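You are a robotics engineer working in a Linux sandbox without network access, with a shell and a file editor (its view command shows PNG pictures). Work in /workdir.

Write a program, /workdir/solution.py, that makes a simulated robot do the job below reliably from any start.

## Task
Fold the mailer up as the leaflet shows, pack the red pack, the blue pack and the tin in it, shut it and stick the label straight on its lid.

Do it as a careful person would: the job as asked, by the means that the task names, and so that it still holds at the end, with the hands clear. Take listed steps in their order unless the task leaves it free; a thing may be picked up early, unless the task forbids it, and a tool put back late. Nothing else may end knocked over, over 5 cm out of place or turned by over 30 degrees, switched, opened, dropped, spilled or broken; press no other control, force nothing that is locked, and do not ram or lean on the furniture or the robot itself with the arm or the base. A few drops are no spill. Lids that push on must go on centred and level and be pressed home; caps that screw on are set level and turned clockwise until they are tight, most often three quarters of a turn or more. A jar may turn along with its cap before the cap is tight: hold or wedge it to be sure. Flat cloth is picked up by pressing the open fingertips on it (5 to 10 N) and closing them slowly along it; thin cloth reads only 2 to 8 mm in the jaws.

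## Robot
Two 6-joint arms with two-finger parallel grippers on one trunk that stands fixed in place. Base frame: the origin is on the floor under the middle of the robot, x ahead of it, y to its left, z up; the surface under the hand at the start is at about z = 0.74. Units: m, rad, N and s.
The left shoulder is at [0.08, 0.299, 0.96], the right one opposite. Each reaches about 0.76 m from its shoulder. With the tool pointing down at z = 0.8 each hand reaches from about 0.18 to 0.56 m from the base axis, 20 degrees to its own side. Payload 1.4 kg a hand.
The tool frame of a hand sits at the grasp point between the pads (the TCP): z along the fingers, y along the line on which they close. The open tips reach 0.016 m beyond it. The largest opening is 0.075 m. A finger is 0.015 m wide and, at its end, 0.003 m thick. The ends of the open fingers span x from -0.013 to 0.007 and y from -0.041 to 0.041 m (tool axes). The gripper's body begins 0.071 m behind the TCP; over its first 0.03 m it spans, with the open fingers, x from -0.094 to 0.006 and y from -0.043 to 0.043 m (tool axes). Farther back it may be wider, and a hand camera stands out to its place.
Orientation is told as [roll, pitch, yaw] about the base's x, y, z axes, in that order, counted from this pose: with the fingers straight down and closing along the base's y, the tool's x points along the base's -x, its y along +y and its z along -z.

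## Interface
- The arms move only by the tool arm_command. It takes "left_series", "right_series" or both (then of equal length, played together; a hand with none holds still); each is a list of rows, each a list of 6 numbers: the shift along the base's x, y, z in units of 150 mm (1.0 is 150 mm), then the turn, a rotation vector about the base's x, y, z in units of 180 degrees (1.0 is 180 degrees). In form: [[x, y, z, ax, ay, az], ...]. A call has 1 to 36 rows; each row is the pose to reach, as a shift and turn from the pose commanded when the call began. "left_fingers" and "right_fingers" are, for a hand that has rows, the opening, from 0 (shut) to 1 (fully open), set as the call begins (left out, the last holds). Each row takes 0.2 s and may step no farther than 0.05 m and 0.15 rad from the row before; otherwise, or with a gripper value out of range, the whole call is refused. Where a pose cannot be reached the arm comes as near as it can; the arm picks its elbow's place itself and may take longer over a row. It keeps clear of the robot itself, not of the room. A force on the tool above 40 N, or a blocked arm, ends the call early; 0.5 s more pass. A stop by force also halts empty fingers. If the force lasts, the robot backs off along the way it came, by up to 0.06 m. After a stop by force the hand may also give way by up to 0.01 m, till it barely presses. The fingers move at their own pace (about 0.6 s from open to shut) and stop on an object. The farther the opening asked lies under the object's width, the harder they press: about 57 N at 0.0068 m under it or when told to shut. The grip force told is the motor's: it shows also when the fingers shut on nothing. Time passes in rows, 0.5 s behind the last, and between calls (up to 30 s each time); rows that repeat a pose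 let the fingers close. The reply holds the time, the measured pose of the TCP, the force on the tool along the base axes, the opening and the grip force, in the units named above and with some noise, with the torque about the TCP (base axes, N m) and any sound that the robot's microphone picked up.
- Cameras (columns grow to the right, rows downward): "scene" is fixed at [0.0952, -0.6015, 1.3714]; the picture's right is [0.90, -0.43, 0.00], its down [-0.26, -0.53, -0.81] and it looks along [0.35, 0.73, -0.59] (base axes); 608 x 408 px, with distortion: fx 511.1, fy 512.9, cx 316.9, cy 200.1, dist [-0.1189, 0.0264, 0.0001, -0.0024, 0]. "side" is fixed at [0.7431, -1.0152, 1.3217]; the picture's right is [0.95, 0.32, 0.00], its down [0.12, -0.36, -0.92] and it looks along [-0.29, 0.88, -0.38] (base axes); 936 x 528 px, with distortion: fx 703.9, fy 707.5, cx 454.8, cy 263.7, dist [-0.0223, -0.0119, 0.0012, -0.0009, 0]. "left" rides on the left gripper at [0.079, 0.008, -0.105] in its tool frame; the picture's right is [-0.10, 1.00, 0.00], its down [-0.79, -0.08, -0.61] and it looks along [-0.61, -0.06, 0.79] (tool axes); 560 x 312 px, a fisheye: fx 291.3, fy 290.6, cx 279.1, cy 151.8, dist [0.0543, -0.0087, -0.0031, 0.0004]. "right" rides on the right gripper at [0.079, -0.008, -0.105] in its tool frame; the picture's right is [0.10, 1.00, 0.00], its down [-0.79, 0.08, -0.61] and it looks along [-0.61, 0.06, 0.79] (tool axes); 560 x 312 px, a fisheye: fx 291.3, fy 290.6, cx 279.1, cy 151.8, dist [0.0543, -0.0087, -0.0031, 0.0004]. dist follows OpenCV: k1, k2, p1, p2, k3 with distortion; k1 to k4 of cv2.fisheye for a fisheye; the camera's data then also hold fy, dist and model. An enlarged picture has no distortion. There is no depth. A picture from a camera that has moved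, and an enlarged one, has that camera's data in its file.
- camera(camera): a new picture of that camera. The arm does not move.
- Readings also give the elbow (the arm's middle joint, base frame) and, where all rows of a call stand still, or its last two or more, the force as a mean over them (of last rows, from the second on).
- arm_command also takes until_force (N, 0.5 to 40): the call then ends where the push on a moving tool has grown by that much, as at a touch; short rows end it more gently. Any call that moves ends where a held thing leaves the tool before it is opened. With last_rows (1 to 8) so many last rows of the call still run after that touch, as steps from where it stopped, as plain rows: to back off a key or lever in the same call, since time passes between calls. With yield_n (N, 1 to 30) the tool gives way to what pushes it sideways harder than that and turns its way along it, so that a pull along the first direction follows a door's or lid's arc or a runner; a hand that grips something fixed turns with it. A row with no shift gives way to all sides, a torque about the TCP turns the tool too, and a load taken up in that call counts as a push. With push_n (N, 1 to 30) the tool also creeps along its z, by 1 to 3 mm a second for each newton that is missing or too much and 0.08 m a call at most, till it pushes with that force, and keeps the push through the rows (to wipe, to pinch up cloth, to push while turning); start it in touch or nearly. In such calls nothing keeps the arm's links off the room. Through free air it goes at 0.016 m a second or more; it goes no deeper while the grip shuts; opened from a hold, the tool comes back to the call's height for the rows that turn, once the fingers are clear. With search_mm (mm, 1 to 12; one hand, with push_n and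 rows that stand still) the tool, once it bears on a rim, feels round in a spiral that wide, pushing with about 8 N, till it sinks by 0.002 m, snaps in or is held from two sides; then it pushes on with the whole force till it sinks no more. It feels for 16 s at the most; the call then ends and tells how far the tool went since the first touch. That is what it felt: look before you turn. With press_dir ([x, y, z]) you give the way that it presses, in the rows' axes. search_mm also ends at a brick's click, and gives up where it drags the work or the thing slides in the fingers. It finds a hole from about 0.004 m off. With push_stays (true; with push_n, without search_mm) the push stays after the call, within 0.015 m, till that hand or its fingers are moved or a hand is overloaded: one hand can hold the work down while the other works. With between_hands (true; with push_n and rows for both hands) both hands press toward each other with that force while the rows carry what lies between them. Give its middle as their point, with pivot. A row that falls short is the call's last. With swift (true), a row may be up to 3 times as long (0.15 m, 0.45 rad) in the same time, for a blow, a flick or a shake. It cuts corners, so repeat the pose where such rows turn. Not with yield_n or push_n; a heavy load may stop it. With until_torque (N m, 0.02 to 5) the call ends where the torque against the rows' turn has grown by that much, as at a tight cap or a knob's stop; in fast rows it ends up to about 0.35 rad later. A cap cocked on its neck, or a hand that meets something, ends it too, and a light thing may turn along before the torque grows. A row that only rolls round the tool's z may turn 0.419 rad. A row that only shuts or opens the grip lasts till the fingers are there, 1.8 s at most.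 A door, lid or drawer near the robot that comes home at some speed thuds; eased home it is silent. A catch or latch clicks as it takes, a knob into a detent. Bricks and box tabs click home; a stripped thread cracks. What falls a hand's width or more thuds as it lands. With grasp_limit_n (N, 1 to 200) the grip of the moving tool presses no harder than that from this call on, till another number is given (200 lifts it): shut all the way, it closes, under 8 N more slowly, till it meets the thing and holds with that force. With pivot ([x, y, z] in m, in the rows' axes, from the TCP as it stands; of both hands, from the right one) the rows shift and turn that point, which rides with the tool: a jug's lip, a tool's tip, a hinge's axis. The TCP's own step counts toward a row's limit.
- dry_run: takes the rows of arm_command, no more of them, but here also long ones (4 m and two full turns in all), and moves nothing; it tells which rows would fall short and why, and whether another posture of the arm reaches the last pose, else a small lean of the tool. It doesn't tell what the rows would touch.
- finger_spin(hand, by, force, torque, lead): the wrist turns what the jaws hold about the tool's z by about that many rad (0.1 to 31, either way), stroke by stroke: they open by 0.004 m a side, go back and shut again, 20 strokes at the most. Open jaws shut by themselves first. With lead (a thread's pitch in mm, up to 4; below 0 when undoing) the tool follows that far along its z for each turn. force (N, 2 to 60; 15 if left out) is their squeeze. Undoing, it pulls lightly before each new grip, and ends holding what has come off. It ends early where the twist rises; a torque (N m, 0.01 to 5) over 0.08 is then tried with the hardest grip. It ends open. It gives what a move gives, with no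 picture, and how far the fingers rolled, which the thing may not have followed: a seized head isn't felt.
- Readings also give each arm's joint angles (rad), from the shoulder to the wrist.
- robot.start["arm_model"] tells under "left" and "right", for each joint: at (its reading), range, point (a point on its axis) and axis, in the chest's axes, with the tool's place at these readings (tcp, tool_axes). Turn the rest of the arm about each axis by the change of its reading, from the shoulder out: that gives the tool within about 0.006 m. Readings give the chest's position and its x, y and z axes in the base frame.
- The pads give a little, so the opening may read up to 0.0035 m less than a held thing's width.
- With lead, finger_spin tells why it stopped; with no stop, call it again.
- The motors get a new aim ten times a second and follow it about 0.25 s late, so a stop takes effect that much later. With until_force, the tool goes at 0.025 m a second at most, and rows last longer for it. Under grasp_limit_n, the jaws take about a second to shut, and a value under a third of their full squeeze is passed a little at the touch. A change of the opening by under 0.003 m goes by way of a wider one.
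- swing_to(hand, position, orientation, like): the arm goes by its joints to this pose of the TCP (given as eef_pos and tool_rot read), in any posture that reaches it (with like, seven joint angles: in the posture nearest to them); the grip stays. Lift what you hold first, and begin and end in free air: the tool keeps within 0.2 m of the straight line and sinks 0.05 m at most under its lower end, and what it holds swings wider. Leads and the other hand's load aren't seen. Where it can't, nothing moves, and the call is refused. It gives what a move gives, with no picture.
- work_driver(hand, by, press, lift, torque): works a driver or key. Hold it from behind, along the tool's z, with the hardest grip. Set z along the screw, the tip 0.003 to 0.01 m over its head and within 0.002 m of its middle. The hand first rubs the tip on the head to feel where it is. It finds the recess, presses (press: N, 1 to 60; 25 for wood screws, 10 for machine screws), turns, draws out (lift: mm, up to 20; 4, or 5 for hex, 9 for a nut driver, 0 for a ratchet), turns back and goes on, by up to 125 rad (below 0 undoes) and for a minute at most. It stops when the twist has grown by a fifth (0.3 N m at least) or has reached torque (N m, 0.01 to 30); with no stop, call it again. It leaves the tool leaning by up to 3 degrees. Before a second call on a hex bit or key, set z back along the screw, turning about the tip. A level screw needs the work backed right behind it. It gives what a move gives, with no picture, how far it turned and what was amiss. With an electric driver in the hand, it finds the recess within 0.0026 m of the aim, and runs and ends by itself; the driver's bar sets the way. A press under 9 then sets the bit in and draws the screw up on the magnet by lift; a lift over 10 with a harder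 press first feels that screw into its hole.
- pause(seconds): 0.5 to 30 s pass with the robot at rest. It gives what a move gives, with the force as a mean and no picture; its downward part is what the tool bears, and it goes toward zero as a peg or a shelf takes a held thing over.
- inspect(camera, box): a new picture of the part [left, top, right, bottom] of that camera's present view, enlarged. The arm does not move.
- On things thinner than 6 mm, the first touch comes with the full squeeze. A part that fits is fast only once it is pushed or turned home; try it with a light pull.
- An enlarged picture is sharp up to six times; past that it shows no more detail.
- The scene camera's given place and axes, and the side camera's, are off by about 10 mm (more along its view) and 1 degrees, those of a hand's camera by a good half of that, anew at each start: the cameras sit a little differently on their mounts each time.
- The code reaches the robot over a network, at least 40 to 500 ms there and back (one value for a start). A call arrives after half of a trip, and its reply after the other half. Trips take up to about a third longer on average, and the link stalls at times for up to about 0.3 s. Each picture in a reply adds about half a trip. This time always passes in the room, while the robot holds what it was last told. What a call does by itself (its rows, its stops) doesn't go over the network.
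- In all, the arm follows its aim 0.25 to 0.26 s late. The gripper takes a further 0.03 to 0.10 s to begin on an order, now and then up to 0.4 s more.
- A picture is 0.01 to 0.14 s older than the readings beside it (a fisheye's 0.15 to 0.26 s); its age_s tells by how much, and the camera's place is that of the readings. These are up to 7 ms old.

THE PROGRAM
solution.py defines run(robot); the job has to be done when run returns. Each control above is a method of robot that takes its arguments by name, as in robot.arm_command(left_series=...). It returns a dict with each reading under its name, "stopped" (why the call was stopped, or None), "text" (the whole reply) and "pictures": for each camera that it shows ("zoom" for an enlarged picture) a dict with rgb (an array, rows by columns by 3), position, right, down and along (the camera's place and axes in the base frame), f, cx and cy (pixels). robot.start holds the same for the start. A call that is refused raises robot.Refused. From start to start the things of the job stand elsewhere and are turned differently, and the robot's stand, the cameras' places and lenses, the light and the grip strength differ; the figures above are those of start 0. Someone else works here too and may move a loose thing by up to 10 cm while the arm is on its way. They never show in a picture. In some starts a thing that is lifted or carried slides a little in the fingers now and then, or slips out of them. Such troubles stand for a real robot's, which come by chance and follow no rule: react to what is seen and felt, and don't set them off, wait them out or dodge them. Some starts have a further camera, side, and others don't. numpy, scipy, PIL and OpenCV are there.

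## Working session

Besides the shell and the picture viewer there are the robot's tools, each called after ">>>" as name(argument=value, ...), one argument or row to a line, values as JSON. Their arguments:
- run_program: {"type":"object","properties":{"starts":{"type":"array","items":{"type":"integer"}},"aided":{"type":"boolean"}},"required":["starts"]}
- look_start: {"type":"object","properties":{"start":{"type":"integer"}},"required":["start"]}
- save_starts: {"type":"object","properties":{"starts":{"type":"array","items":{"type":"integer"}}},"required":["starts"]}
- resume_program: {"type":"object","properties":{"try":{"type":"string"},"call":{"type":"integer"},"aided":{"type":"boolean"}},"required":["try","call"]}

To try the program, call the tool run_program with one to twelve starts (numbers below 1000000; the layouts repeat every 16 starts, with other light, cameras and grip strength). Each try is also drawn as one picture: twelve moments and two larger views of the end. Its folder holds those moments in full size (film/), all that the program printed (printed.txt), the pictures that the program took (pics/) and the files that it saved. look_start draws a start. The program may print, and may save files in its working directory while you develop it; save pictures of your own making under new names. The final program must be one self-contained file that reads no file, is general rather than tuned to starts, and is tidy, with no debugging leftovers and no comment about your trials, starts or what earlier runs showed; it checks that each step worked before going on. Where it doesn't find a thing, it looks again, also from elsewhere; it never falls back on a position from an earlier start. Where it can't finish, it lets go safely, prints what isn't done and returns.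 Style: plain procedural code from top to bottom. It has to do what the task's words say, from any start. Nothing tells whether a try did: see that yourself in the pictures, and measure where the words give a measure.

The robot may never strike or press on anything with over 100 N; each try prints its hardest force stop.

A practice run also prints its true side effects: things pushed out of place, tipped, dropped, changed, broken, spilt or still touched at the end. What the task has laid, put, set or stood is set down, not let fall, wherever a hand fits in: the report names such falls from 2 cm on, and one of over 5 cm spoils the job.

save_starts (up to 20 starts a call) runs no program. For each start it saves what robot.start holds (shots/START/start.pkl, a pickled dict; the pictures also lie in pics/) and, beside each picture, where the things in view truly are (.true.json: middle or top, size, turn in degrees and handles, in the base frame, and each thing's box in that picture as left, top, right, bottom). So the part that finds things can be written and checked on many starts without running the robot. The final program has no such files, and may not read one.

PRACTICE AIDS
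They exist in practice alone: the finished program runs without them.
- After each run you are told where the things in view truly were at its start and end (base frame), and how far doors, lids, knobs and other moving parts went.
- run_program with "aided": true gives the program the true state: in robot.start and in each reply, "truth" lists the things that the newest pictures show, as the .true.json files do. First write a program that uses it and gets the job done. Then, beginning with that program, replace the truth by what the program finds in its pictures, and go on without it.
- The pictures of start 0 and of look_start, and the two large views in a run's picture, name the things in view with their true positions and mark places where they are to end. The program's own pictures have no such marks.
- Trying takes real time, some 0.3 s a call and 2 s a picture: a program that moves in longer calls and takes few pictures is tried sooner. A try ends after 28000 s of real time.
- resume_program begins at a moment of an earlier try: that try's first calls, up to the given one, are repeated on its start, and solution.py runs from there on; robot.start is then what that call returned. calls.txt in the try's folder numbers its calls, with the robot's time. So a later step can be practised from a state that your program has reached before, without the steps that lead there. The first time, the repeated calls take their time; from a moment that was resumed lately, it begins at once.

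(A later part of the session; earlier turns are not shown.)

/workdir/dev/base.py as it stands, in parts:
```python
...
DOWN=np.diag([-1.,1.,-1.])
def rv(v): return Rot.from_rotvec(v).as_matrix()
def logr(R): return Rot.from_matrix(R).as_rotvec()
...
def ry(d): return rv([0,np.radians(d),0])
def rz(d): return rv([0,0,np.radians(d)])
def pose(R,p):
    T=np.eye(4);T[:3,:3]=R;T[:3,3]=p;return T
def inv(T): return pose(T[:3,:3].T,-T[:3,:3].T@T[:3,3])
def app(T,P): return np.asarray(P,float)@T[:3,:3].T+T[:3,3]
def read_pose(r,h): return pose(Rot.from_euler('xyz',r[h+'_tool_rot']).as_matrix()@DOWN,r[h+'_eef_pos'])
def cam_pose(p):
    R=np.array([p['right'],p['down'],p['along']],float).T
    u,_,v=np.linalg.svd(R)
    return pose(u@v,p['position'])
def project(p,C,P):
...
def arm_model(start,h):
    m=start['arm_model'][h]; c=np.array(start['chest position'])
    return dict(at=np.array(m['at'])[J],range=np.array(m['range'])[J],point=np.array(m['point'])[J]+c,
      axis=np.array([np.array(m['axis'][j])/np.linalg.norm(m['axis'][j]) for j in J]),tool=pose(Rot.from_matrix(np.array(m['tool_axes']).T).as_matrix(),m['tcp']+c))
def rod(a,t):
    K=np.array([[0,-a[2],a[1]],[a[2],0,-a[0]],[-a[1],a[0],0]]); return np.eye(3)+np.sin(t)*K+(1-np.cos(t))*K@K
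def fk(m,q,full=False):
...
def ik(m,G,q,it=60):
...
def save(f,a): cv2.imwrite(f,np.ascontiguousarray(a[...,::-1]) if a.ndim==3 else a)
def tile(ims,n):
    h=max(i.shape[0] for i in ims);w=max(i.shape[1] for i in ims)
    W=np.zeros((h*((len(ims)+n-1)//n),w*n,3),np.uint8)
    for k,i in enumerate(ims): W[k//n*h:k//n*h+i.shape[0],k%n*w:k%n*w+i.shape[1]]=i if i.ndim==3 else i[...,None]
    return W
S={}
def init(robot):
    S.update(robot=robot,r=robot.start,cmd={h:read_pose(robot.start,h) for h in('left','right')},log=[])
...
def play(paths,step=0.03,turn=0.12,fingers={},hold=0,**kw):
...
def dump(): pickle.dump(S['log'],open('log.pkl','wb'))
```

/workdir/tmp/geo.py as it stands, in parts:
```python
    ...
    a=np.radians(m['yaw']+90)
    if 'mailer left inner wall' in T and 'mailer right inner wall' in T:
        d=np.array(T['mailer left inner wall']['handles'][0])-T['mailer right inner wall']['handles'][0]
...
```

View /workdir/tmp/a.png

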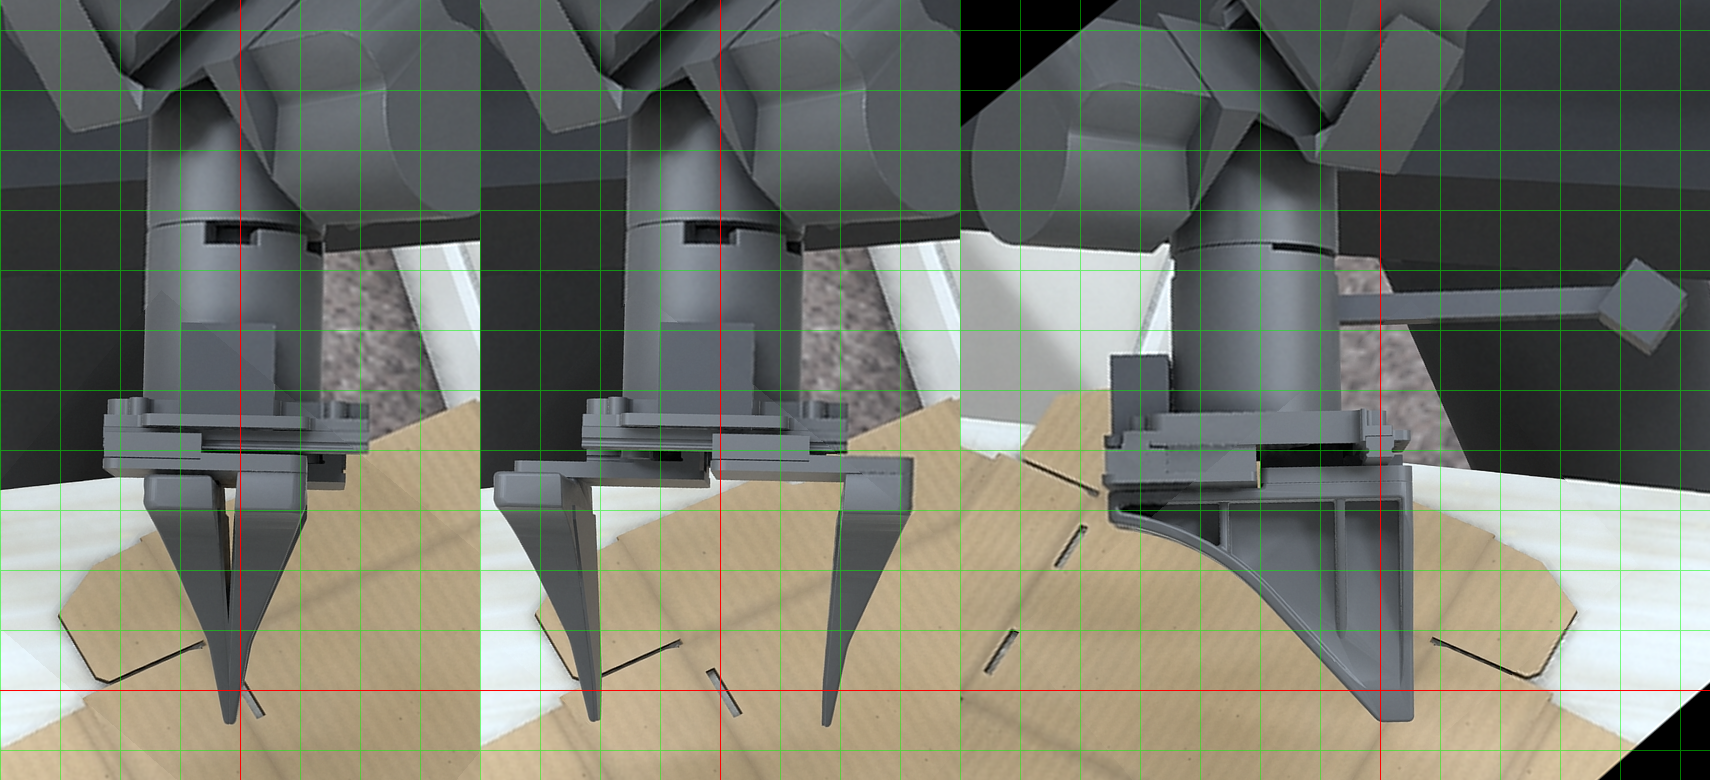

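```bash
cd /workdir
cat > dev/card.py <<'E'
from base import *
def mir(P): return P+[(u,-v) for u,v in P[::-1]]
EAR=[(59.5,92.5),(111.5,92.5),(110,119),(96.3,143.8),(63.5,143.8),(59.5,139.8)]
# name: parent, hinge point, axis, outline
PAN={'floor':(None,(0,0),(1,0),mir([(56.5,95.8),(-56.5,95.8)])),
 'front':('floor',(-56.5,0),(0,1),mir([(-56.5,92.5),(-113.8,92.5),(-113.8,10.3),(-106.5,7.3),(-103.7,2)])),
 'back':('floor',(56.5,0),(0,-1),mir([(114.3,92.5),(56.5,92.5)])),
 'lid':('back',(114.3,0),(0,-1),mir([(223.8,84.3),(114.3,84.3)])),
 'tuck':('lid',(223.8,0),(0,-1),mir([(275,58),(272,69),(264,77),(253,79.5),(223.8,79.5)]))}
for n,s in(('L',1),('R',-1)):
    for k,par,v,P in(('fear','front',92.5,[(-u,v) for u,v in EAR[::-1]]),('bear','back',92.5,EAR),
      ('outer','floor',95.8,[(56,95.8),(57.8,99),(57.8,153.8),(-57.8,153.8),(-57.8,99),(-56,95.8)]),
      ('top','outer'+n,153.8,[(53.4,153.8),(53.4,160.5),(-53.4,160.5),(-53.4,153.8)]),
      ('inner','top'+n,160.5,[(53.3,160.5),(50.7,215.2),(40,215.2),(37.5,218),(21.5,218),(19,215.2),(-19,215.2),(-21.5,218),(-37.5,218),(-40,215.2),(-50.7,215.2),(-53.3,160.5)]),
      ('wing','lid',84.3,[(216.5,84.3),(199,132.5),(162.5,132.5),(143,120),(131,110.5),(123,101.5),(119,93),(117,84.3)])):
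        PAN[k+n]=(par,(0,s*v),(s,0),[(a,s*b) for a,b in P][::s])
HALF=0.0015
def frames(M,ang):
    F={}
    for n,(par,pt,ax,_) in PAN.items():
        if par is None: F[n]=M; continue
        R=rod([ax[0],ax[1],0],np.radians(ang.get(n,0))); p=np.array([pt[0],pt[1],0])/1000
        F[n]=F[par]@pose(R,p-R@p)
    return F
def outline(step=4):
    pts=[];nor=[];own=[];free=[]
    for n,(_,_,_,P) in PAN.items():
        P=np.array(P,float)
        for a,b in zip(P,np.roll(P,-1,0)):
            l=np.linalg.norm(b-a); k=int(l/step)
            nn=np.array([b[1]-a[1],a[0]-b[0]])/l
            for t in (np.arange(k)+0.5)/max(k,1):
                p=a+t*(b-a); o=p+nn*3.5
                free.append(not any(cv2.pointPolygonTest(np.float32(Q[3]),(float(o[0]),float(o[1])),False)>=0 for Q in PAN.values()))
                pts.append([p[0]/1000,p[1]/1000,0]);nor.append([nn[0],nn[1],0]);own.append(n)
    return np.array(pts),np.array(nor),np.array(own),np.array(free)
OP,ON,OO,OF=outline()
def sample(img,uv):
    uv=uv.astype(np.float32)
    return cv2.remap(img,uv[...,0],uv[...,1],cv2.INTER_LINEAR,borderMode=cv2.BORDER_REPLICATE)
def flat_edges(p,C,M,reach):
    P=app(M,OP[OF]);N=ON[OF]@M[:3,:3].T
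    P=P+np.where(((C[:3,3]-P)*N).sum(1)>0,-HALF,HALF)[:,None]*M[:3,2]
    uv=project(p,C,P); t=project(p,C,P+1e-3*np.cross(M[:3,2],N))-uv; n=np.c_[t[:,1],-t[:,0]]; n/=np.linalg.norm(n,axis=1,keepdims=True)+1e-12
    n*=np.sign(((project(p,C,P+1e-3*N)-uv)*n).sum(1))[:,None]
    img=cv2.GaussianBlur(p['rgb'].astype(np.float32),(0,0),0.7)
    s=np.arange(-reach-6,reach+6.01,0.5); pr=sample(img,uv[:,None]+s[None,:,None]*n[:,None])
    brown=np.log((pr[...,0]+8)/(pr[...,2]+8)); g=np.gradient(pr[...,2],axis=1)
    sc=(g[:,12:-12]*np.clip((brown[:,:-24]-brown[:,20:-4]-0.08)/0.1,0,1))
    k=np.clip(sc.argmax(1),1,sc.shape[1]-2); i=np.arange(len(k)); G=g[:,12:-12]
    a,b,c=G[i,k-1],G[i,k],G[i,k+1]; off=s[12:-12][k]+0.5*np.clip(0.5*(a-c)/(a-2*b+c-1e-9),-1,1)
    hit=uv+off[:,None]*n; H,W=img.shape[:2]
    ok=(sc[i,k]>2.5)&(hit[:,0]>3)&(hit[:,0]<W-4)&(hit[:,1]>3)&(hit[:,1]<H-4)&(app(inv(C),P)[:,2]>0.03)
    return P[ok],hit[ok],n[ok]
from scipy.optimize import least_squares
def nudge(T,x,about): 
    R=rv(x[3:]); return pose(R@T[:3,:3],about+R@(T[:3,3]-about)+x[:3])
def fit_cam(p,C0,M,about,reaches=(25,12,6,3,2)):
    x=np.zeros(6)
    for reach in reaches:
        P,hit,n=flat_edges(p,nudge(C0,x,about),M,reach)
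        f=lambda x:np.r_[((project(p,nudge(C0,x,about),P)-hit)*n).sum(1),x[:3]/0.02*reach/4,x[3:]/0.1*reach/4]
        o=least_squares(f,x,loss='cauchy',f_scale=reach/5,x_scale=[.001]*3+[.005]*3); x=o.x
    return nudge(C0,x,about),x,len(P),np.median(np.abs(o.fun)),np.sqrt(np.diag(np.linalg.inv(o.jac.T@o.jac)))
def draw(p,C,M,ang,col=(0,255,0),img=None):
    im=p['rgb'].copy() if img is None else img; F=frames(M,ang)
    for n in PAN:
        P=app(F[n],OP[OO==n]); P=P[app(inv(C),P)[:,2]>0.02]
        for u in project(p,C,P):
            if 0<=u[0]<im.shape[1]-1 and 0<=u[1]<im.shape[0]-1: im[int(u[1]+.5),int(u[0]+.5)]=col
    return im
NAMES={'front':'front wall','back':'back wall','lid':'lid','tuck':'tuck flap'}
for n,s in(('L','left'),('R','right')):
    for k,l in(('fear','front ear'),('bear','back ear'),('outer','outer wall'),('top','wall top'),('inner','inner wall'),('wing','lid wing')): NAMES[k+n]=s+' '+l
def truth_state(tr):
    T={t['name']:t for t in tr}; m=T.get('mailer')
    ang={k:T['mailer '+v]['now'] for k,v in NAMES.items() if 'mailer '+v in T}
    if m is None: return None,ang
    a=m['yaw']+90
    if 'outerL' in ang and 'outerR' in ang:
        k='inner' if 'innerL' in ang and 'innerR' in ang else 'outer'
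        d=np.subtract(T[f'mailer left {k} wall']['pivot'],T[f'mailer right {k} wall']['pivot']); a=np.degrees(np.arctan2(-d[0],d[1]))
    return pose(rz(a),[m['centre'][0],m['centre'][1],0.7415]),ang
E
cat > tmp/v.py <<'E'
import sys; sys.path.insert(0,'/workdir/dev')
from card import *
np.set_printoptions(precision=1)
L=pickle.load(open('runs/005_start12/log.pkl','rb'))
M,_=truth_state(L[-1]['truth']); M=pose(rz(16),[0.3522,0.0432,0.7415])
ims=[];D=[]
for e in L:
    if e['tag']!='c': continue
    p=e['pic'];h=e['cam'];T=read_pose(e['r'],h);C0=cam_pose(p)
    C,x,n,res,sd=fit_cam(p,C0,M,T[:3,3])
    print(h,n,'%.2f'%res,'base',x[:3]*1000,np.degrees(x[3:]),'tool',T[:3,:3].T@x[:3]*1000,np.degrees(T[:3,:3].T@x[3:]),'sd',sd[:3]*1000)
    ims.append(draw(p,C,M,{},img=draw(p,C0,M,{},(255,0,0))));D.append((h,e['r'],e['cmd'],C0,C,n,res,sd))
save('tmp/a.png',tile(ims[::4]+ims[1:2],3)); pickle.dump(D,open('tmp/D12.pkl','wb'))
E
python3 tmp/v.py
```

```text
right 169 0.15 base [ 2.2 -3.9 -3.7] [-0.5 -0.5 -2.7] tool [ 2.8 -1.7  4.9] [0.8 1.4 2.3] sd [0.7 0.8 0.9]
right 229 0.11 base [ 0.6 -0.9 -6.5] [-1.4  2.  -2. ] tool [ 3.5 -3.6  4.2] [0.9 1.2 2.8] sd [0.8 0.5 0.5]
right 223 0.15 base [ 3.4 -4.6 -5. ] [ 0.3  0.2 -2.5] tool [-1.7 -5.4  5. ] [ 1.  -0.5  2.3] sd [0.5 0.3 0.4]
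right 222 0.12 base [ 3.7 -4.8 -5.1] [ 0.3  0.1 -2.5] tool [-2.  -5.4  5.4] [ 0.9 -0.6  2.2] sd [0.5 0.4 0.4]
right 156 0.13 base [-0.5  0.3 -6.8] [-1.7  2.1 -1.9] tool [ 1.6 -4.3  5.1] [1.2 0.6 3. ] sd [0.6 0.7 0.6]
right 240 0.15 base [ 1.1 -3.7 -3.7] [-1.4 -0.5 -2.8] tool [3.3 0.4 4.2] [-0.2  1.9  2.5] sd [0.5 0.4 0.4]
right 257 0.15 base [-1.6 -1.1 -4. ] [-1.7  1.  -2.5] tool [2.  1.8 3.5] [-0.4  1.8  2.6] sd [0.4 0.3 0.4]
right 248 0.16 base [-0.7 -0.  -2.3] [-2.4 -0.1 -2.1] tool [0.  0.  2.4] [-0.5  1.6  2.7] sd [0.3 0.2 0.3]
right 247 0.17 base [ 0.2 -3.2 -3.3] [-2.3  0.2 -2.5] tool [3.5 0.2 3. ] [-0.5  1.7  2.9] sd [0.3 0.2 0.3]
right 189 0.13 base [ 0.8 -2.4 -2.4] [-1.4 -0.4 -2.7] tool [ 2.  -0.3  2.9] [-0.5  1.4  2.7] sd [0.3 0.3 0.5]
right 187 0.15 base [ 1.5 -2.2 -2.4] [-2.5  0.2 -2.1] tool [ 3.1 -0.5  1.8] [-0.9  1.7  2.6] sd [0.4 0.3 0.5]
right 167 0.10 base [ 0.1  2.6 -5.6] [-1.1  2.6 -1.6] tool [-1.  -2.6  5.5] [1.  0.  3.1] sd [0.2 0.2 0.4]
right 223 0.13 base [ 0.4 -1.8 -2.1] [-2.8  0.9 -1.6] tool [2.5 0.3 1.2] [-1.2  1.1  2.9] sd [0.3 0.3 0.3]
right 295 0.13 base [-0.2  0.1 -2.3] [-2.6  1.6 -0.5] tool [ 1.2 -1.   1.7] [-0.8  1.6  2.5] sd [0.2 0.3 0.3]
right 227 0.17 base [ 1.9 -2.7 -4.8] [-1.9  1.1 -2.5] tool [ 0.1 -5.   2.9] [1.2 0.7 3.1] sd [0.2 0.2 0.4]
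right 110 0.15 base [ 1.5 -1.  -3.1] [-2.4  0.4 -1.5] tool [ 1.2 -2.8  1.9] [-0.1  1.4  2.5] sd [0.5 0.5 0.8]
left 175 0.14 base [ 2.2 -7.5  0.5] [-1.3 -3.2  3.9] tool [-7.6 -0.8  1.7] [-3.5 -1.9 -3.3] sd [0.7 1.5 1.4]
left 132 0.15 base [-1.  -8.8 -2. ] [-0.4 -3.5  3.5] tool [-8.  -1.7  4. ] [-4.1 -0.7 -2.6] sd [0.7 0.8 0.8]
left 185 0.15 base [ 4.7 -8.3 -5.2] [-2.  -6.   1.8] tool [-10.3  -3.    1.8] [-3.  -3.1 -4.9] sd [0.3 1.1 0.6]
left 191 0.11 base [ 2.1 -4.2  1. ] [-1.  -4.4  2.9] tool [-2.5 -4.  -0.8] [-0.5 -3.8 -3.8] sd [0.6 0.6 0.5]
left 196 0.15 base [ 0.2 -5.7 -2.5] [ 1.8 -2.   2.8] tool [-3.8  0.8  4.9] [-3.1  1.5 -1.7] sd [2.1 1.  0.7]
left 167 0.10 base [-0.2 -4.9  3.5] [ 0.2 -2.2  4.1] tool [-5.9 -0.1 -1.2] [-3.7  0.7 -2.7] sd [0.6 0.6 0.3]
left 143 0.15 base [ 0.2 -5.8  2. ] [ 0.3 -1.4  3.7] tool [-5.8  1.5  1.5] [-2.9  1.5 -2.3] sd [1.8 1.3 0.7]
left 196 0.14 base [ 5.1 -7.7 -5.4] [-0.4 -5.7  2.5] tool [-9.8 -3.1  2.9] [-3.2 -3.2 -4.3] sd [0.3 0.8 0.4]
left 174 0.13 base [ 1.1 -7.6  1.8] [-1.1 -3.8  3.4] tool [-7.6 -1.9 -0.8] [-3.7 -1.6 -3.3] sd [1.  0.8 0.5]
left 184 0.12 base [ 2.1 -6.1  3.3] [-0.8 -2.5  3.8] tool [-6.7 -2.8  0. ] [-2.9 -2.4 -2.7] sd [0.7 0.7 0.5]
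left 206 0.11 base [ 1.4 -6.8  4.3] [-1.2 -2.5  4. ] tool [-8.  -1.  -0.5] [-3.6 -1.4 -2.9] sd [1.1 0.9 0.7]
left 177 0.14 base [ 5.5 -2.3 -1.8] [-0.6 -5.2  2.6] tool [-4.7 -3.4  2.3] [-0.  -4.  -4.4] sd [0.4 0.5 0.3]
left 198 0.13 base [ 3.1 -5.7  0. ] [ 0.5 -2.   3.9] tool [-5.4 -1.2  3.3] [-3.2 -2.  -2.1] sd [0.3 1.2 0.4]
left 228 0.14 base [ 5.2 -4.  -1.2] [ 0.3 -3.8  3.8] tool [-5.8 -1.9  2.5] [-2.4 -3.3 -3.4] sd [0.4 0.9 0.4]
left 203 0.17 base [ 4.3 -5.5 -2.6] [ 0.  -4.3  3.2] tool [-7.  -0.9  2.6] [-3.2 -2.4 -3.5] sd [0.6 0.7 0.4]
left 222 0.14 base [ 3.1 -7.2 -0. ] [-0.5 -3.8  3.5] tool [-7.1 -3.   1.4] [-3.2 -2.6 -3.2] sd [1.2 1.3 0.8]
```

View /workdir/tmp/a.png

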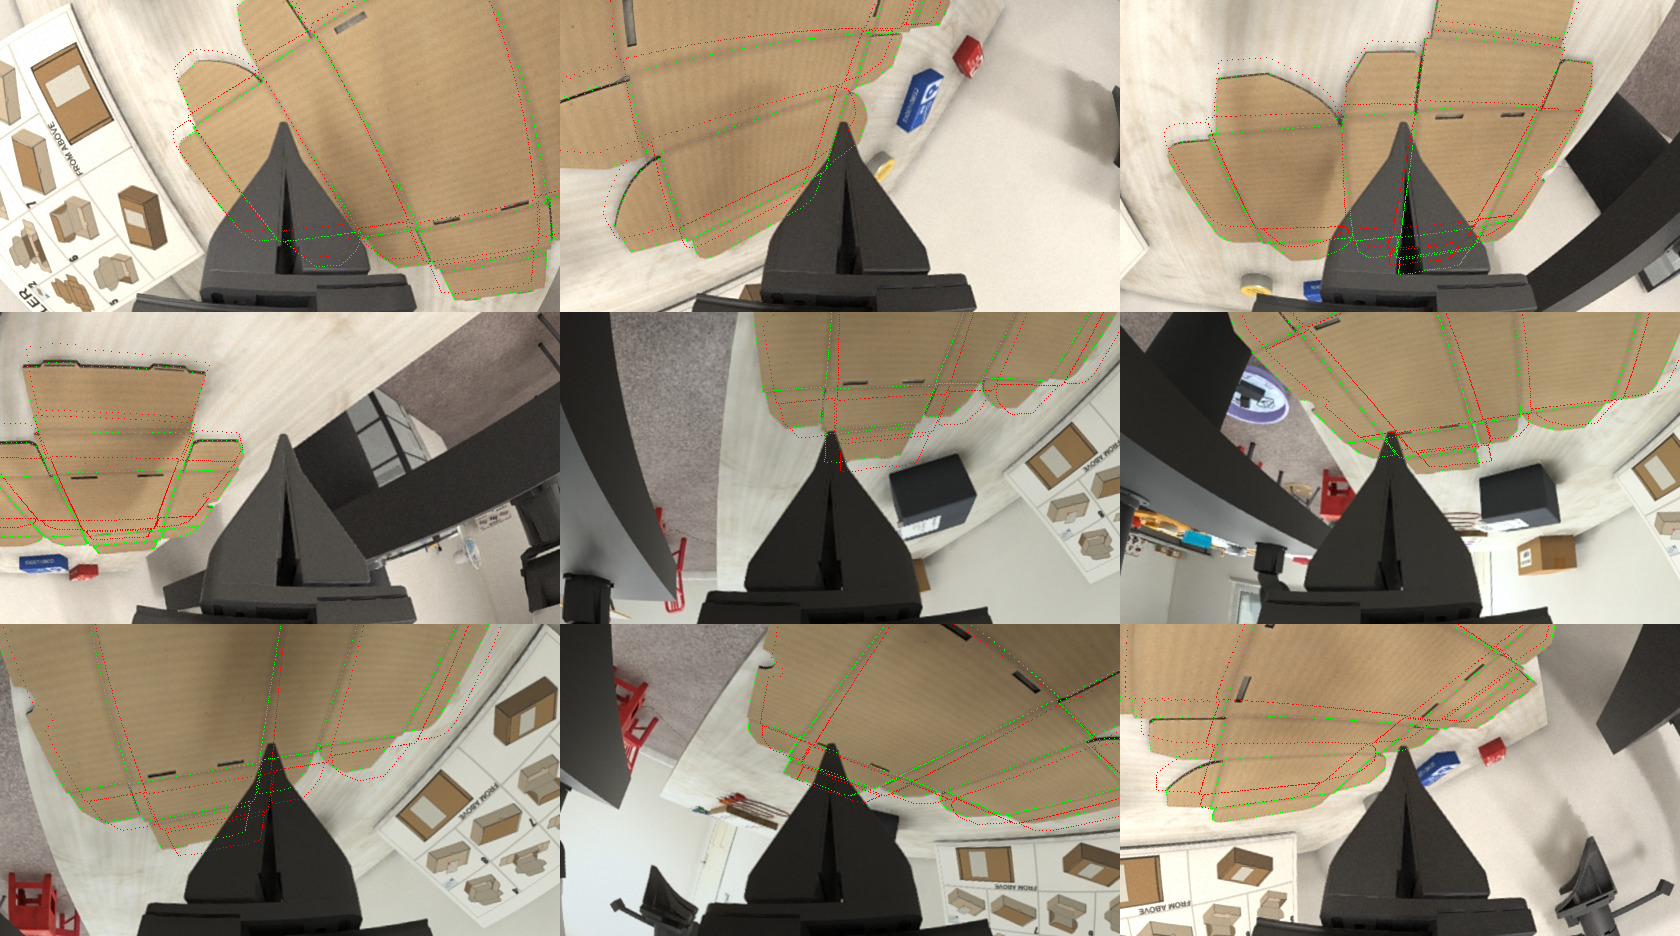

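```bash
cd /workdir && cat > tmp/v.py <<'E'
import sys; sys.path.insert(0,'/workdir/dev')
from card import *
np.set_printoptions(precision=2)
D=pickle.load(open('tmp/D12.pkl','rb')); st=pickle.load(open('shots/12/start.pkl','rb'))
def grav(m,q):
    T,Jc,pt,_=fk(m,q,True); ax=Jc[3:].T
    ms=[(1,(pt[1]+pt[2])/2,1.4),(2,(pt[2]+pt[3])/2,1.0),(3,pt[4],0.45),(4,app(T,[-.044,0,-.165]),0.4),(5,app(T,[-.04,0,-.095]),0.7)]
    return np.array([sum(np.cross(c-pt[j],[0,0,-9.81*w])@ax[j] for k,c,w in ms if k>=j) for j in range(6)])
for h in('right','left'):
    m=arm_model(st,h); d=[e for e in D if e[0]==h]
    Q=[];E=[]
    for e in d:
        q=np.array(e[1][h+'_joint angles'])[J]; T=read_pose(e[1],h); E.append(np.r_[(fk(m,q)[:3,3]-T[:3,3])*1000,(inv(T)@e[3])[:3,3]*1000]); Q.append(ik(m,T,q)[0])
    print('fk-read, cam in tool',np.mean(E,0),np.std(E,0))
    tau=[grav(m,q) for q in Q]
    for use in(['off','cam'],['off','cam','base'],['off','cam','grav'],['off','cam','gain'],['off','cam','play'],['off','cam','grav','base'],['off','cam','grav','base','play'],['off','cam','grav','base','gain']):
        def f(x,pr=True):
            X=dict(zip(use,x.reshape(-1,6)));z=np.zeros(6);o=[]
            for e,q,t in zip(d,Q,tau):
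                T=fk(m,q);mount=inv(T)@e[3]
                Tt=nudge(fk(m,q+X['off']+X.get('grav',z)*t+X.get('gain',z)*(q-m['at'])+X.get('play',z)*np.tanh(t/0.1)),X.get('base',z),m['point'][0])@nudge(np.eye(4),X['cam'],np.array([.079,0,-.105]))
                G=e[4]@inv(mount); o.append(np.r_[(Tt[:3,3]-G[:3,3])*1000,np.degrees(logr(Tt[:3,:3]@G[:3,:3].T))*4])
            return np.r_[np.ravel(o),x*5] if pr else np.array(o)
        o=least_squares(f,np.zeros(6*len(use))); r=f(o.x,False)
        print(h,use,'rms',r.std(0)/[1,1,1,4,4,4])
        for k,v in zip(use,o.x.reshape(-1,6)): print('     ',k,np.r_[v[:3]*1000,np.degrees(v[3:])] if k in('cam','base') else np.degrees(v),end='')
        print()
E
python3 tmp/v.py
```

```text
fk-read, cam in tool [  -0.03   -0.11    0.06   78.87   -8.14 -105.13] [0.24 0.32 0.33 0.45 0.52 0.26]
right ['off', 'cam'] rms [1.35 1.18 0.89 0.18 0.16 0.2 ]
      off [ 0.13  0.41 -0.39  0.71  1.2   1.31]      cam [-1.11 -0.5   2.6  -0.2   0.24  1.32]
right ['off', 'cam', 'base'] rms [0.96 0.99 0.43 0.18 0.16 0.22]
      off [ 0.16  0.8  -0.14  0.81  0.82  1.43]      cam [-0.91 -0.01  1.72 -0.29  0.13  1.43]      base [ 2.46 -0.18 -2.93 -0.05 -0.95  0.16]
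right ['off', 'cam', 'grav'] rms [0.61 0.93 0.68 0.14 0.15 0.17]
      off [ 0.17  0.51 -1.75  0.65  1.4   1.38]      cam [-1.37 -0.53  3.45 -0.4   0.1   1.38]      grav [ 0.   -0.03  0.32  0.33 -0.09  6.9 ]
right ['off', 'cam', 'gain'] rms [0.81 0.88 0.81 0.22 0.12 0.17]
      off [ 0.01  0.73 -0.06 -0.05  1.46  1.27]      cam [-1.41 -0.07  1.65 -0.52  0.04  1.27]      gain [-0.64 -0.89 -0.77 -0.92  0.03 -0.1 ]
right ['off', 'cam', 'play'] rms [0.89 0.85 0.95 0.13 0.12 0.17]
      off [ 0.14  0.18 -0.24  0.78  1.43  1.39]      cam [-1.32 -0.06  3.64 -0.46  0.03  1.39]      play [ 0.    0.18 -0.24  0.41  0.01  1.69]
right ['off', 'cam', 'grav', 'base'] rms [0.52 0.75 0.28 0.11 0.11 0.15]
      off [ 0.18  1.37 -0.78  0.6   1.02  1.5 ]      cam [-1.04  0.06  3.5  -0.53  0.04  1.5 ]      grav [0.   0.01 0.16 0.54 1.26 8.16]      base [ 2.95 -0.14 -1.35  0.45 -1.49  0.18]
right ['off', 'cam', 'grav', 'base', 'play'] rms [0.54 0.7  0.29 0.09 0.1  0.15]
      off [ 0.19  0.59 -0.34  0.69  1.04  1.52]      cam [-1.08  0.12  3.6  -0.51 -0.02  1.52]      grav [-0.    0.01  0.14  0.25  0.76  0.2 ]      base [ 2.94 -0.24 -1.43  0.35 -1.34  0.19]      play [ 0.    0.59 -0.34  0.2   0.07  1.48]
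right ['off', 'cam', 'grav', 'base', 'gain'] rms [0.47 0.73 0.23 0.12 0.08 0.14]
      off [ 0.1   1.02 -0.85  0.75  0.94  1.5 ]      cam [-1.    0.33  2.4  -0.58  0.04  1.5 ]      grav [0.   0.04 0.1  0.36 2.91 2.83]      base [ 2.02 -0.52 -2.93  0.2  -1.37  0.1 ]      gain [-0.55 -0.19 -0.01 -0.21  0.8   0.05]
fk-read, cam in tool [   0.1    -0.14    0.03   79.62    7.72 -104.36] [0.29 0.3  0.3  0.18 0.22 0.2 ]
left ['off', 'cam'] rms [1.03 2.02 1.39 0.18 0.17 0.25]
      off [ 1.25 -1.12  2.2  -3.3   2.47  2.12]      cam [-3.7  -3.53  1.39 -0.94 -0.23 -2.09]
left ['off', 'cam', 'base'] rms [1.07 0.93 0.39 0.13 0.14 0.17]
      off [ 0.32  0.62  0.69 -2.97  2.42  1.88]      cam [-4.79 -1.24  2.3  -0.38 -0.17 -1.88]      base [-8.81  0.04 -0.06 -0.16 -0.89 -0.32]
left ['off', 'cam', 'grav'] rms [0.86 1.74 0.78 0.18 0.16 0.22]
      off [ 1.34 -2.81  1.74 -2.99  2.64  2.14]      cam [-3.61 -3.43  4.08 -0.83 -0.28 -2.12]      grav [ 0.    0.14  0.09  0.36  1.08 12.61]
left ['off', 'cam', 'gain'] rms [1.04 1.34 0.77 0.16 0.17 0.25]
      off [ 1.19 -1.55  2.66 -3.9   2.68  2.18]      cam [-4.32 -3.51  2.8  -0.76 -0.2  -2.15]      gain [ 0.24 -0.11 -1.06 -0.84 -0.19  0.13]
left ['off', 'cam', 'play'] rms [0.91 1.88 1.46 0.19 0.13 0.21]
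      off [ 1.23 -0.57  0.98 -2.93  2.42  2.04]      cam [-3.58 -3.58  2.74 -1.06 -0.46 -2.02]      play [ 0.   -0.57  0.98  0.16  0.23  3.38]
left ['off', 'cam', 'grav', 'base'] rms [0.93 0.82 0.42 0.08 0.1  0.16]
      off [ 0.33  0.07  0.04 -2.76  2.38  1.88]      cam [-4.22 -1.55  4.23 -0.44 -0.24 -1.87]      grav [-0.    0.04  0.11  0.47  0.74  4.12]      base [-8.26 -0.2  -0.04 -0.23 -0.99 -0.33]
left ['off', 'cam', 'grav', 'base', 'play'] rms [0.9  0.77 0.37 0.1  0.09 0.16]
      off [ 0.32  0.09  0.24 -2.98  2.36  1.85]      cam [-4.06 -1.41  4.3  -0.48 -0.26 -1.84]      grav [-0.    0.03  0.04  0.16 -0.41  0.1 ]      base [-8.33 -0.44  1.24 -0.16 -0.89 -0.32]      play [-0.    0.09  0.24  0.22  0.2   1.05]
left ['off', 'cam', 'grav', 'base', 'gain'] rms [0.89 0.71 0.3  0.1  0.11 0.16]
      off [ 0.34  0.39  1.24 -3.08  2.41  1.86]      cam [-4.02 -1.65  3.38 -0.39 -0.23 -1.85]      grav [ 0.   -0.01 -0.06  0.85 -2.64  3.75]      base [-7.63 -0.85 -0.02 -0.15 -0.91 -0.34]      gain [-0.1  -0.06 -0.45  0.16 -1.34 -0.06]
```

```bash
cd /workdir
cat > solution.py <<'E'
import sys; sys.path.insert(0,'/workdir/dev')
from base import *
def run(robot):
    init(robot)
    G={'left':pose(rz(-40)@DOWN,[0.36,0.15,0.82]),'right':pose(rz(70)@ry(-30)@DOWN,[0.36,-0.08,0.86])}
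    m={h:arm_model(robot.start,h) for h in G}
    play({h:[G[h]] for h in G},fingers={'left':0,'right':0})
    q0={h:ik(m[h],G[h],m[h]['at'])[0] for h in G}; d={h:np.zeros(6) for h in G}
    rng=np.random.default_rng(0);out=[]
    def rec(tag): out.append((tag,{h:q0[h]+d[h] for h in G},{k:v for k,v in S['r'].items() if k not in('truth',)}))
    for i in range(40):
        for h in G: d[h]=np.clip(d[h]+np.radians(rng.normal(0,rng.choice([.3,1,2]),6)),-.05,.05)
        play({h:[fk(m[h],q0[h]+d[h])] for h in G},step=0.01);rec('a')
        if i%2==0: S['r']=robot.pause(seconds=0.5);rec('b')
        if i%8==0: S['r']=robot.pause(seconds=3);rec('c')
    pickle.dump(out,open('fr.pkl','wb'))
    for z in(0.775,0.765,0.76,0.755,0.75,0.745,0.74,0.73,0.72,0.71,0.72,0.73,0.74,0.75,0.76,0.77):
        r=play({'left':[pose(rz(-40)@DOWN,[0.35,0.10,z])]},step=0.01,hold=1)
        print(z,r['left_eef_pos'],r['left_tool_rot'],r['left_ft_force'])
E
```

```text
(no output)
```

>>> run_program(
  starts=[12],
)

```text
start 12: the program ran to its end; ended at 130 s after 82 calls; force stops 0; side effects: none; picture: runs/006_start12/film.png
truly, at the start (base frame, m): mailer middle [0.352, 0.043, 0.741], turned -74.0 degrees; red pack middle [0.355, 0.411, 0.751], turned -101.0 degrees; mailer inside top [0.356, 0.044, 0.743], turned -74.0 degrees; blue pack middle [0.44, 0.308, 0.751], turned 23.0 degrees; tin middle [0.558, 0.309, 0.75], turned 139.0 degrees; label middle [0.511, -0.24, 0.815], turned -55.0 degrees; mailer right front ear middle [0.304, -0.093, 0.741], turned to -0.0 degrees (shut 90.0, open 0.0); mailer front wall middle [0.27, 0.02, 0.741], turned to 0.0 degrees (shut 90.0, open 0.0); mailer right outer wall middle [0.387, -0.077, 0.741], turned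 to -0.0 degrees (shut 90.0, open 0.0); mailer right wall top middle [0.396, -0.108, 0.741], turned to 0.0 degrees (shut 90.0, open 0.0); mailer right inner wall middle [0.404, -0.139, 0.741], turned to 0.0 degrees (shut 90.0, open 0.0); mailer left inner wall middle [0.3, 0.225, 0.741], turned to 0.0 degrees (shut 90.0, open 0.0); mailer left wall top middle [0.309, 0.194, 0.741], turned to 0.0 degrees (shut 90.0, open 0.0); mailer left front ear middle [0.239, 0.133, 0.741], turned to -0.0 degrees (shut 90.0, open 0.0); mailer left outer wall middle [0.318, 0.163, 0.741], turned to -0.0 degrees (shut 90.0, open 0.0); mailer right back ear middle [0.465, -0.046, 0.741], turned to 0.0 degrees (shut 90.0, open 0.0)
truly, at the end (base frame, m): mailer middle [0.352, 0.043, 0.741], turned -74.0 degrees; red pack middle [0.355, 0.411, 0.751], turned -101.0 degrees; mailer inside top [0.356, 0.044, 0.743], turned -74.0 degrees; blue pack middle [0.44, 0.308, 0.751], turned 23.0 degrees; tin middle [0.558, 0.309, 0.75], turned 139.0 degrees; label middle [0.511, -0.24, 0.815], turned -55.0 degrees; mailer left outer wall middle [0.318, 0.163, 0.742], turned to 0.0 degrees (shut 90.0, open 0.0); mailer back wall middle [0.434, 0.067, 0.742], turned to 0.0 degrees (shut 90.0, open 0.0); mailer left back ear middle [0.401, 0.179, 0.742], turned to 0.0 degrees (shut 90.0, open 0.0); mailer left wall top middle [0.309, 0.194, 0.742], turned to -0.0 degrees (shut 90.0, open 0.0); mailer right outer wall middle [0.387, -0.077, 0.742], turned to 0.0 degrees (shut 90.0, open 0.0); mailer front wall middle [0.27, 0.02, 0.742], turned to 0.0 degrees (shut 90.0, open 0.0); mailer left front ear middle [0.239, 0.133, 0.742], turned to 0.0 degrees (shut 90.0, open 0.0); mailer right wall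 top middle [0.396, -0.108, 0.742], turned to -0.0 degrees (shut 90.0, open 0.0); mailer right front ear middle [0.304, -0.093, 0.742], turned to -0.0 degrees (shut 90.0, open 0.0); mailer right inner wall middle [0.404, -0.139, 0.742], turned to -0.0 degrees (shut 90.0, open 0.0)
truly, parts that move: mailer right front ear turns from 90 (shut) to 0 (open) degrees: -0 at the start, -0 to -0 on the way, -0 at the end; mailer front wall turns from 90 (shut) to 0 (open) degrees: 0 at the start, 0 to 0 on the way, 0 at the end; mailer right outer wall turns from 90 (shut) to 0 (open) degrees: -0 at the start, -0 to -0 on the way, 0 at the end; mailer right wall top turns from 90 (shut) to 0 (open) degrees: 0 at the start, 0 to 0 on the way, -0 at the end; mailer right inner wall turns from 90 (shut) to 0 (open) degrees: 0 at the start, 0 to 0 on the way, -0 at the end; mailer left inner wall turns from 90 (shut) to 0 (open) degrees: 0 at the start, 0 to 0 on the way, 0 at the end; mailer left wall top turns from 90 (shut) to 0 (open) degrees: 0 at the start, 0 to 0 on the way, -0 at the end; mailer left front ear turns from 90 (shut) to 0 (open) degrees: -0 at the start, -0 to -0 on the way, 0 at the end
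0.775 [0.3479, 0.102, 0.7778] [0.004, 0.002, -0.7] [-1.5, 1.0, 1.3]
0.765 [0.3512, 0.0997, 0.7692] [0.005, -0.01, -0.7] [0.4, -0.4, 1.2]
0.76 [0.3515, 0.0994, 0.7642] [0.005, -0.01, -0.7] [-0.6, 0.5, 1.3]
0.755 [0.3526, 0.0994, 0.76] [0.005, -0.014, -0.7] [0.3, -0.4, 0.2]
0.75 [0.3524, 0.0987, 0.758] [0.005, -0.014, -0.7] [0.0, 0.3, 2.1]
0.745 [0.3525, 0.0988, 0.7578] [0.005, -0.014, -0.7] [-0.9, 1.8, 6.9]
0.74 [0.3525, 0.0989, 0.7576] [0.005, -0.014, -0.7] [-0.8, 1.1, 9.4]
0.73 [0.3526, 0.0988, 0.7572] [0.005, -0.01, -0.7] [-1.1, 1.6, 13.7]
0.72 [0.3534, 0.0994, 0.7567] [0.005, -0.002, -0.698] [-2.9, 2.3, 20.3]
0.71 [0.3527, 0.0985, 0.7567] [0.005, 0.005, -0.7] [-3.2, 1.8, 24.7]
0.72 [0.3527, 0.0985, 0.7571] [0.005, 0.005, -0.7] [-2.0, 0.0, 20.6]
0.73 [0.3531, 0.099, 0.7574] [0.005, 0.003, -0.698] [0.7, -0.7, 15.8]
0.74 [0.3528, 0.0988, 0.7577] [0.005, -0.002, -0.7] [0.6, -1.8, 10.0]
0.75 [0.3531, 0.0992, 0.7581] [0.005, -0.002, -0.7] [1.2, -1.6, 5.1]
0.76 [0.3529, 0.0995, 0.7585] [0.005, -0.003, -0.698] [2.6, -2.4, 0.4]
0.77 [0.3492, 0.1017, 0.7636] [0.004, 0.009, -0.7] [0.0, -0.5, -1.2]
```

```bash
cd /workdir && python3 -c "import matplotlib" ; cat > tmp/v.py <<'E'
import sys; sys.path.insert(0,'/workdir/dev')
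from base import *
np.set_printoptions(precision=2)
O=pickle.load(open('runs/006_start12/fr.pkl','rb'))
ims=[]
for h in('left','right'):
    qc=np.degrees([o[1][h] for o in O]); q=np.degrees([np.array(o[2][h+'_joint angles'])[J] for o in O]); tag=[o[0] for o in O]
    for j in range(6):
        im=np.full((300,300,3),255,np.uint8)
        for k in range(0,300,50): im[k]=220; im[:,k]=220
        im[150]=0;im[:,150]=0;im[:,0]=0;im[0]=0
        for i in range(1,len(O)):
            if tag[i]=='a': prev=q[i-1,j]
            elif i<3: continue
            cv2.circle(im,(int(150+50*(qc[i,j]-prev)),int(150-100*(qc[i,j]-q[i,j]))),2,{'a':(255,0,0),'b':(0,160,0),'c':(0,0,255)}[tag[i]],-1)
        ims.append(im)
save('tmp/a.png',tile(ims,6))
E
python3 tmp/v.py
```

```text
Traceback (most recent call last):
  File "<string>", line 1, in <module>
    import matplotlib
ModuleNotFoundError: No module named 'matplotlib'
```

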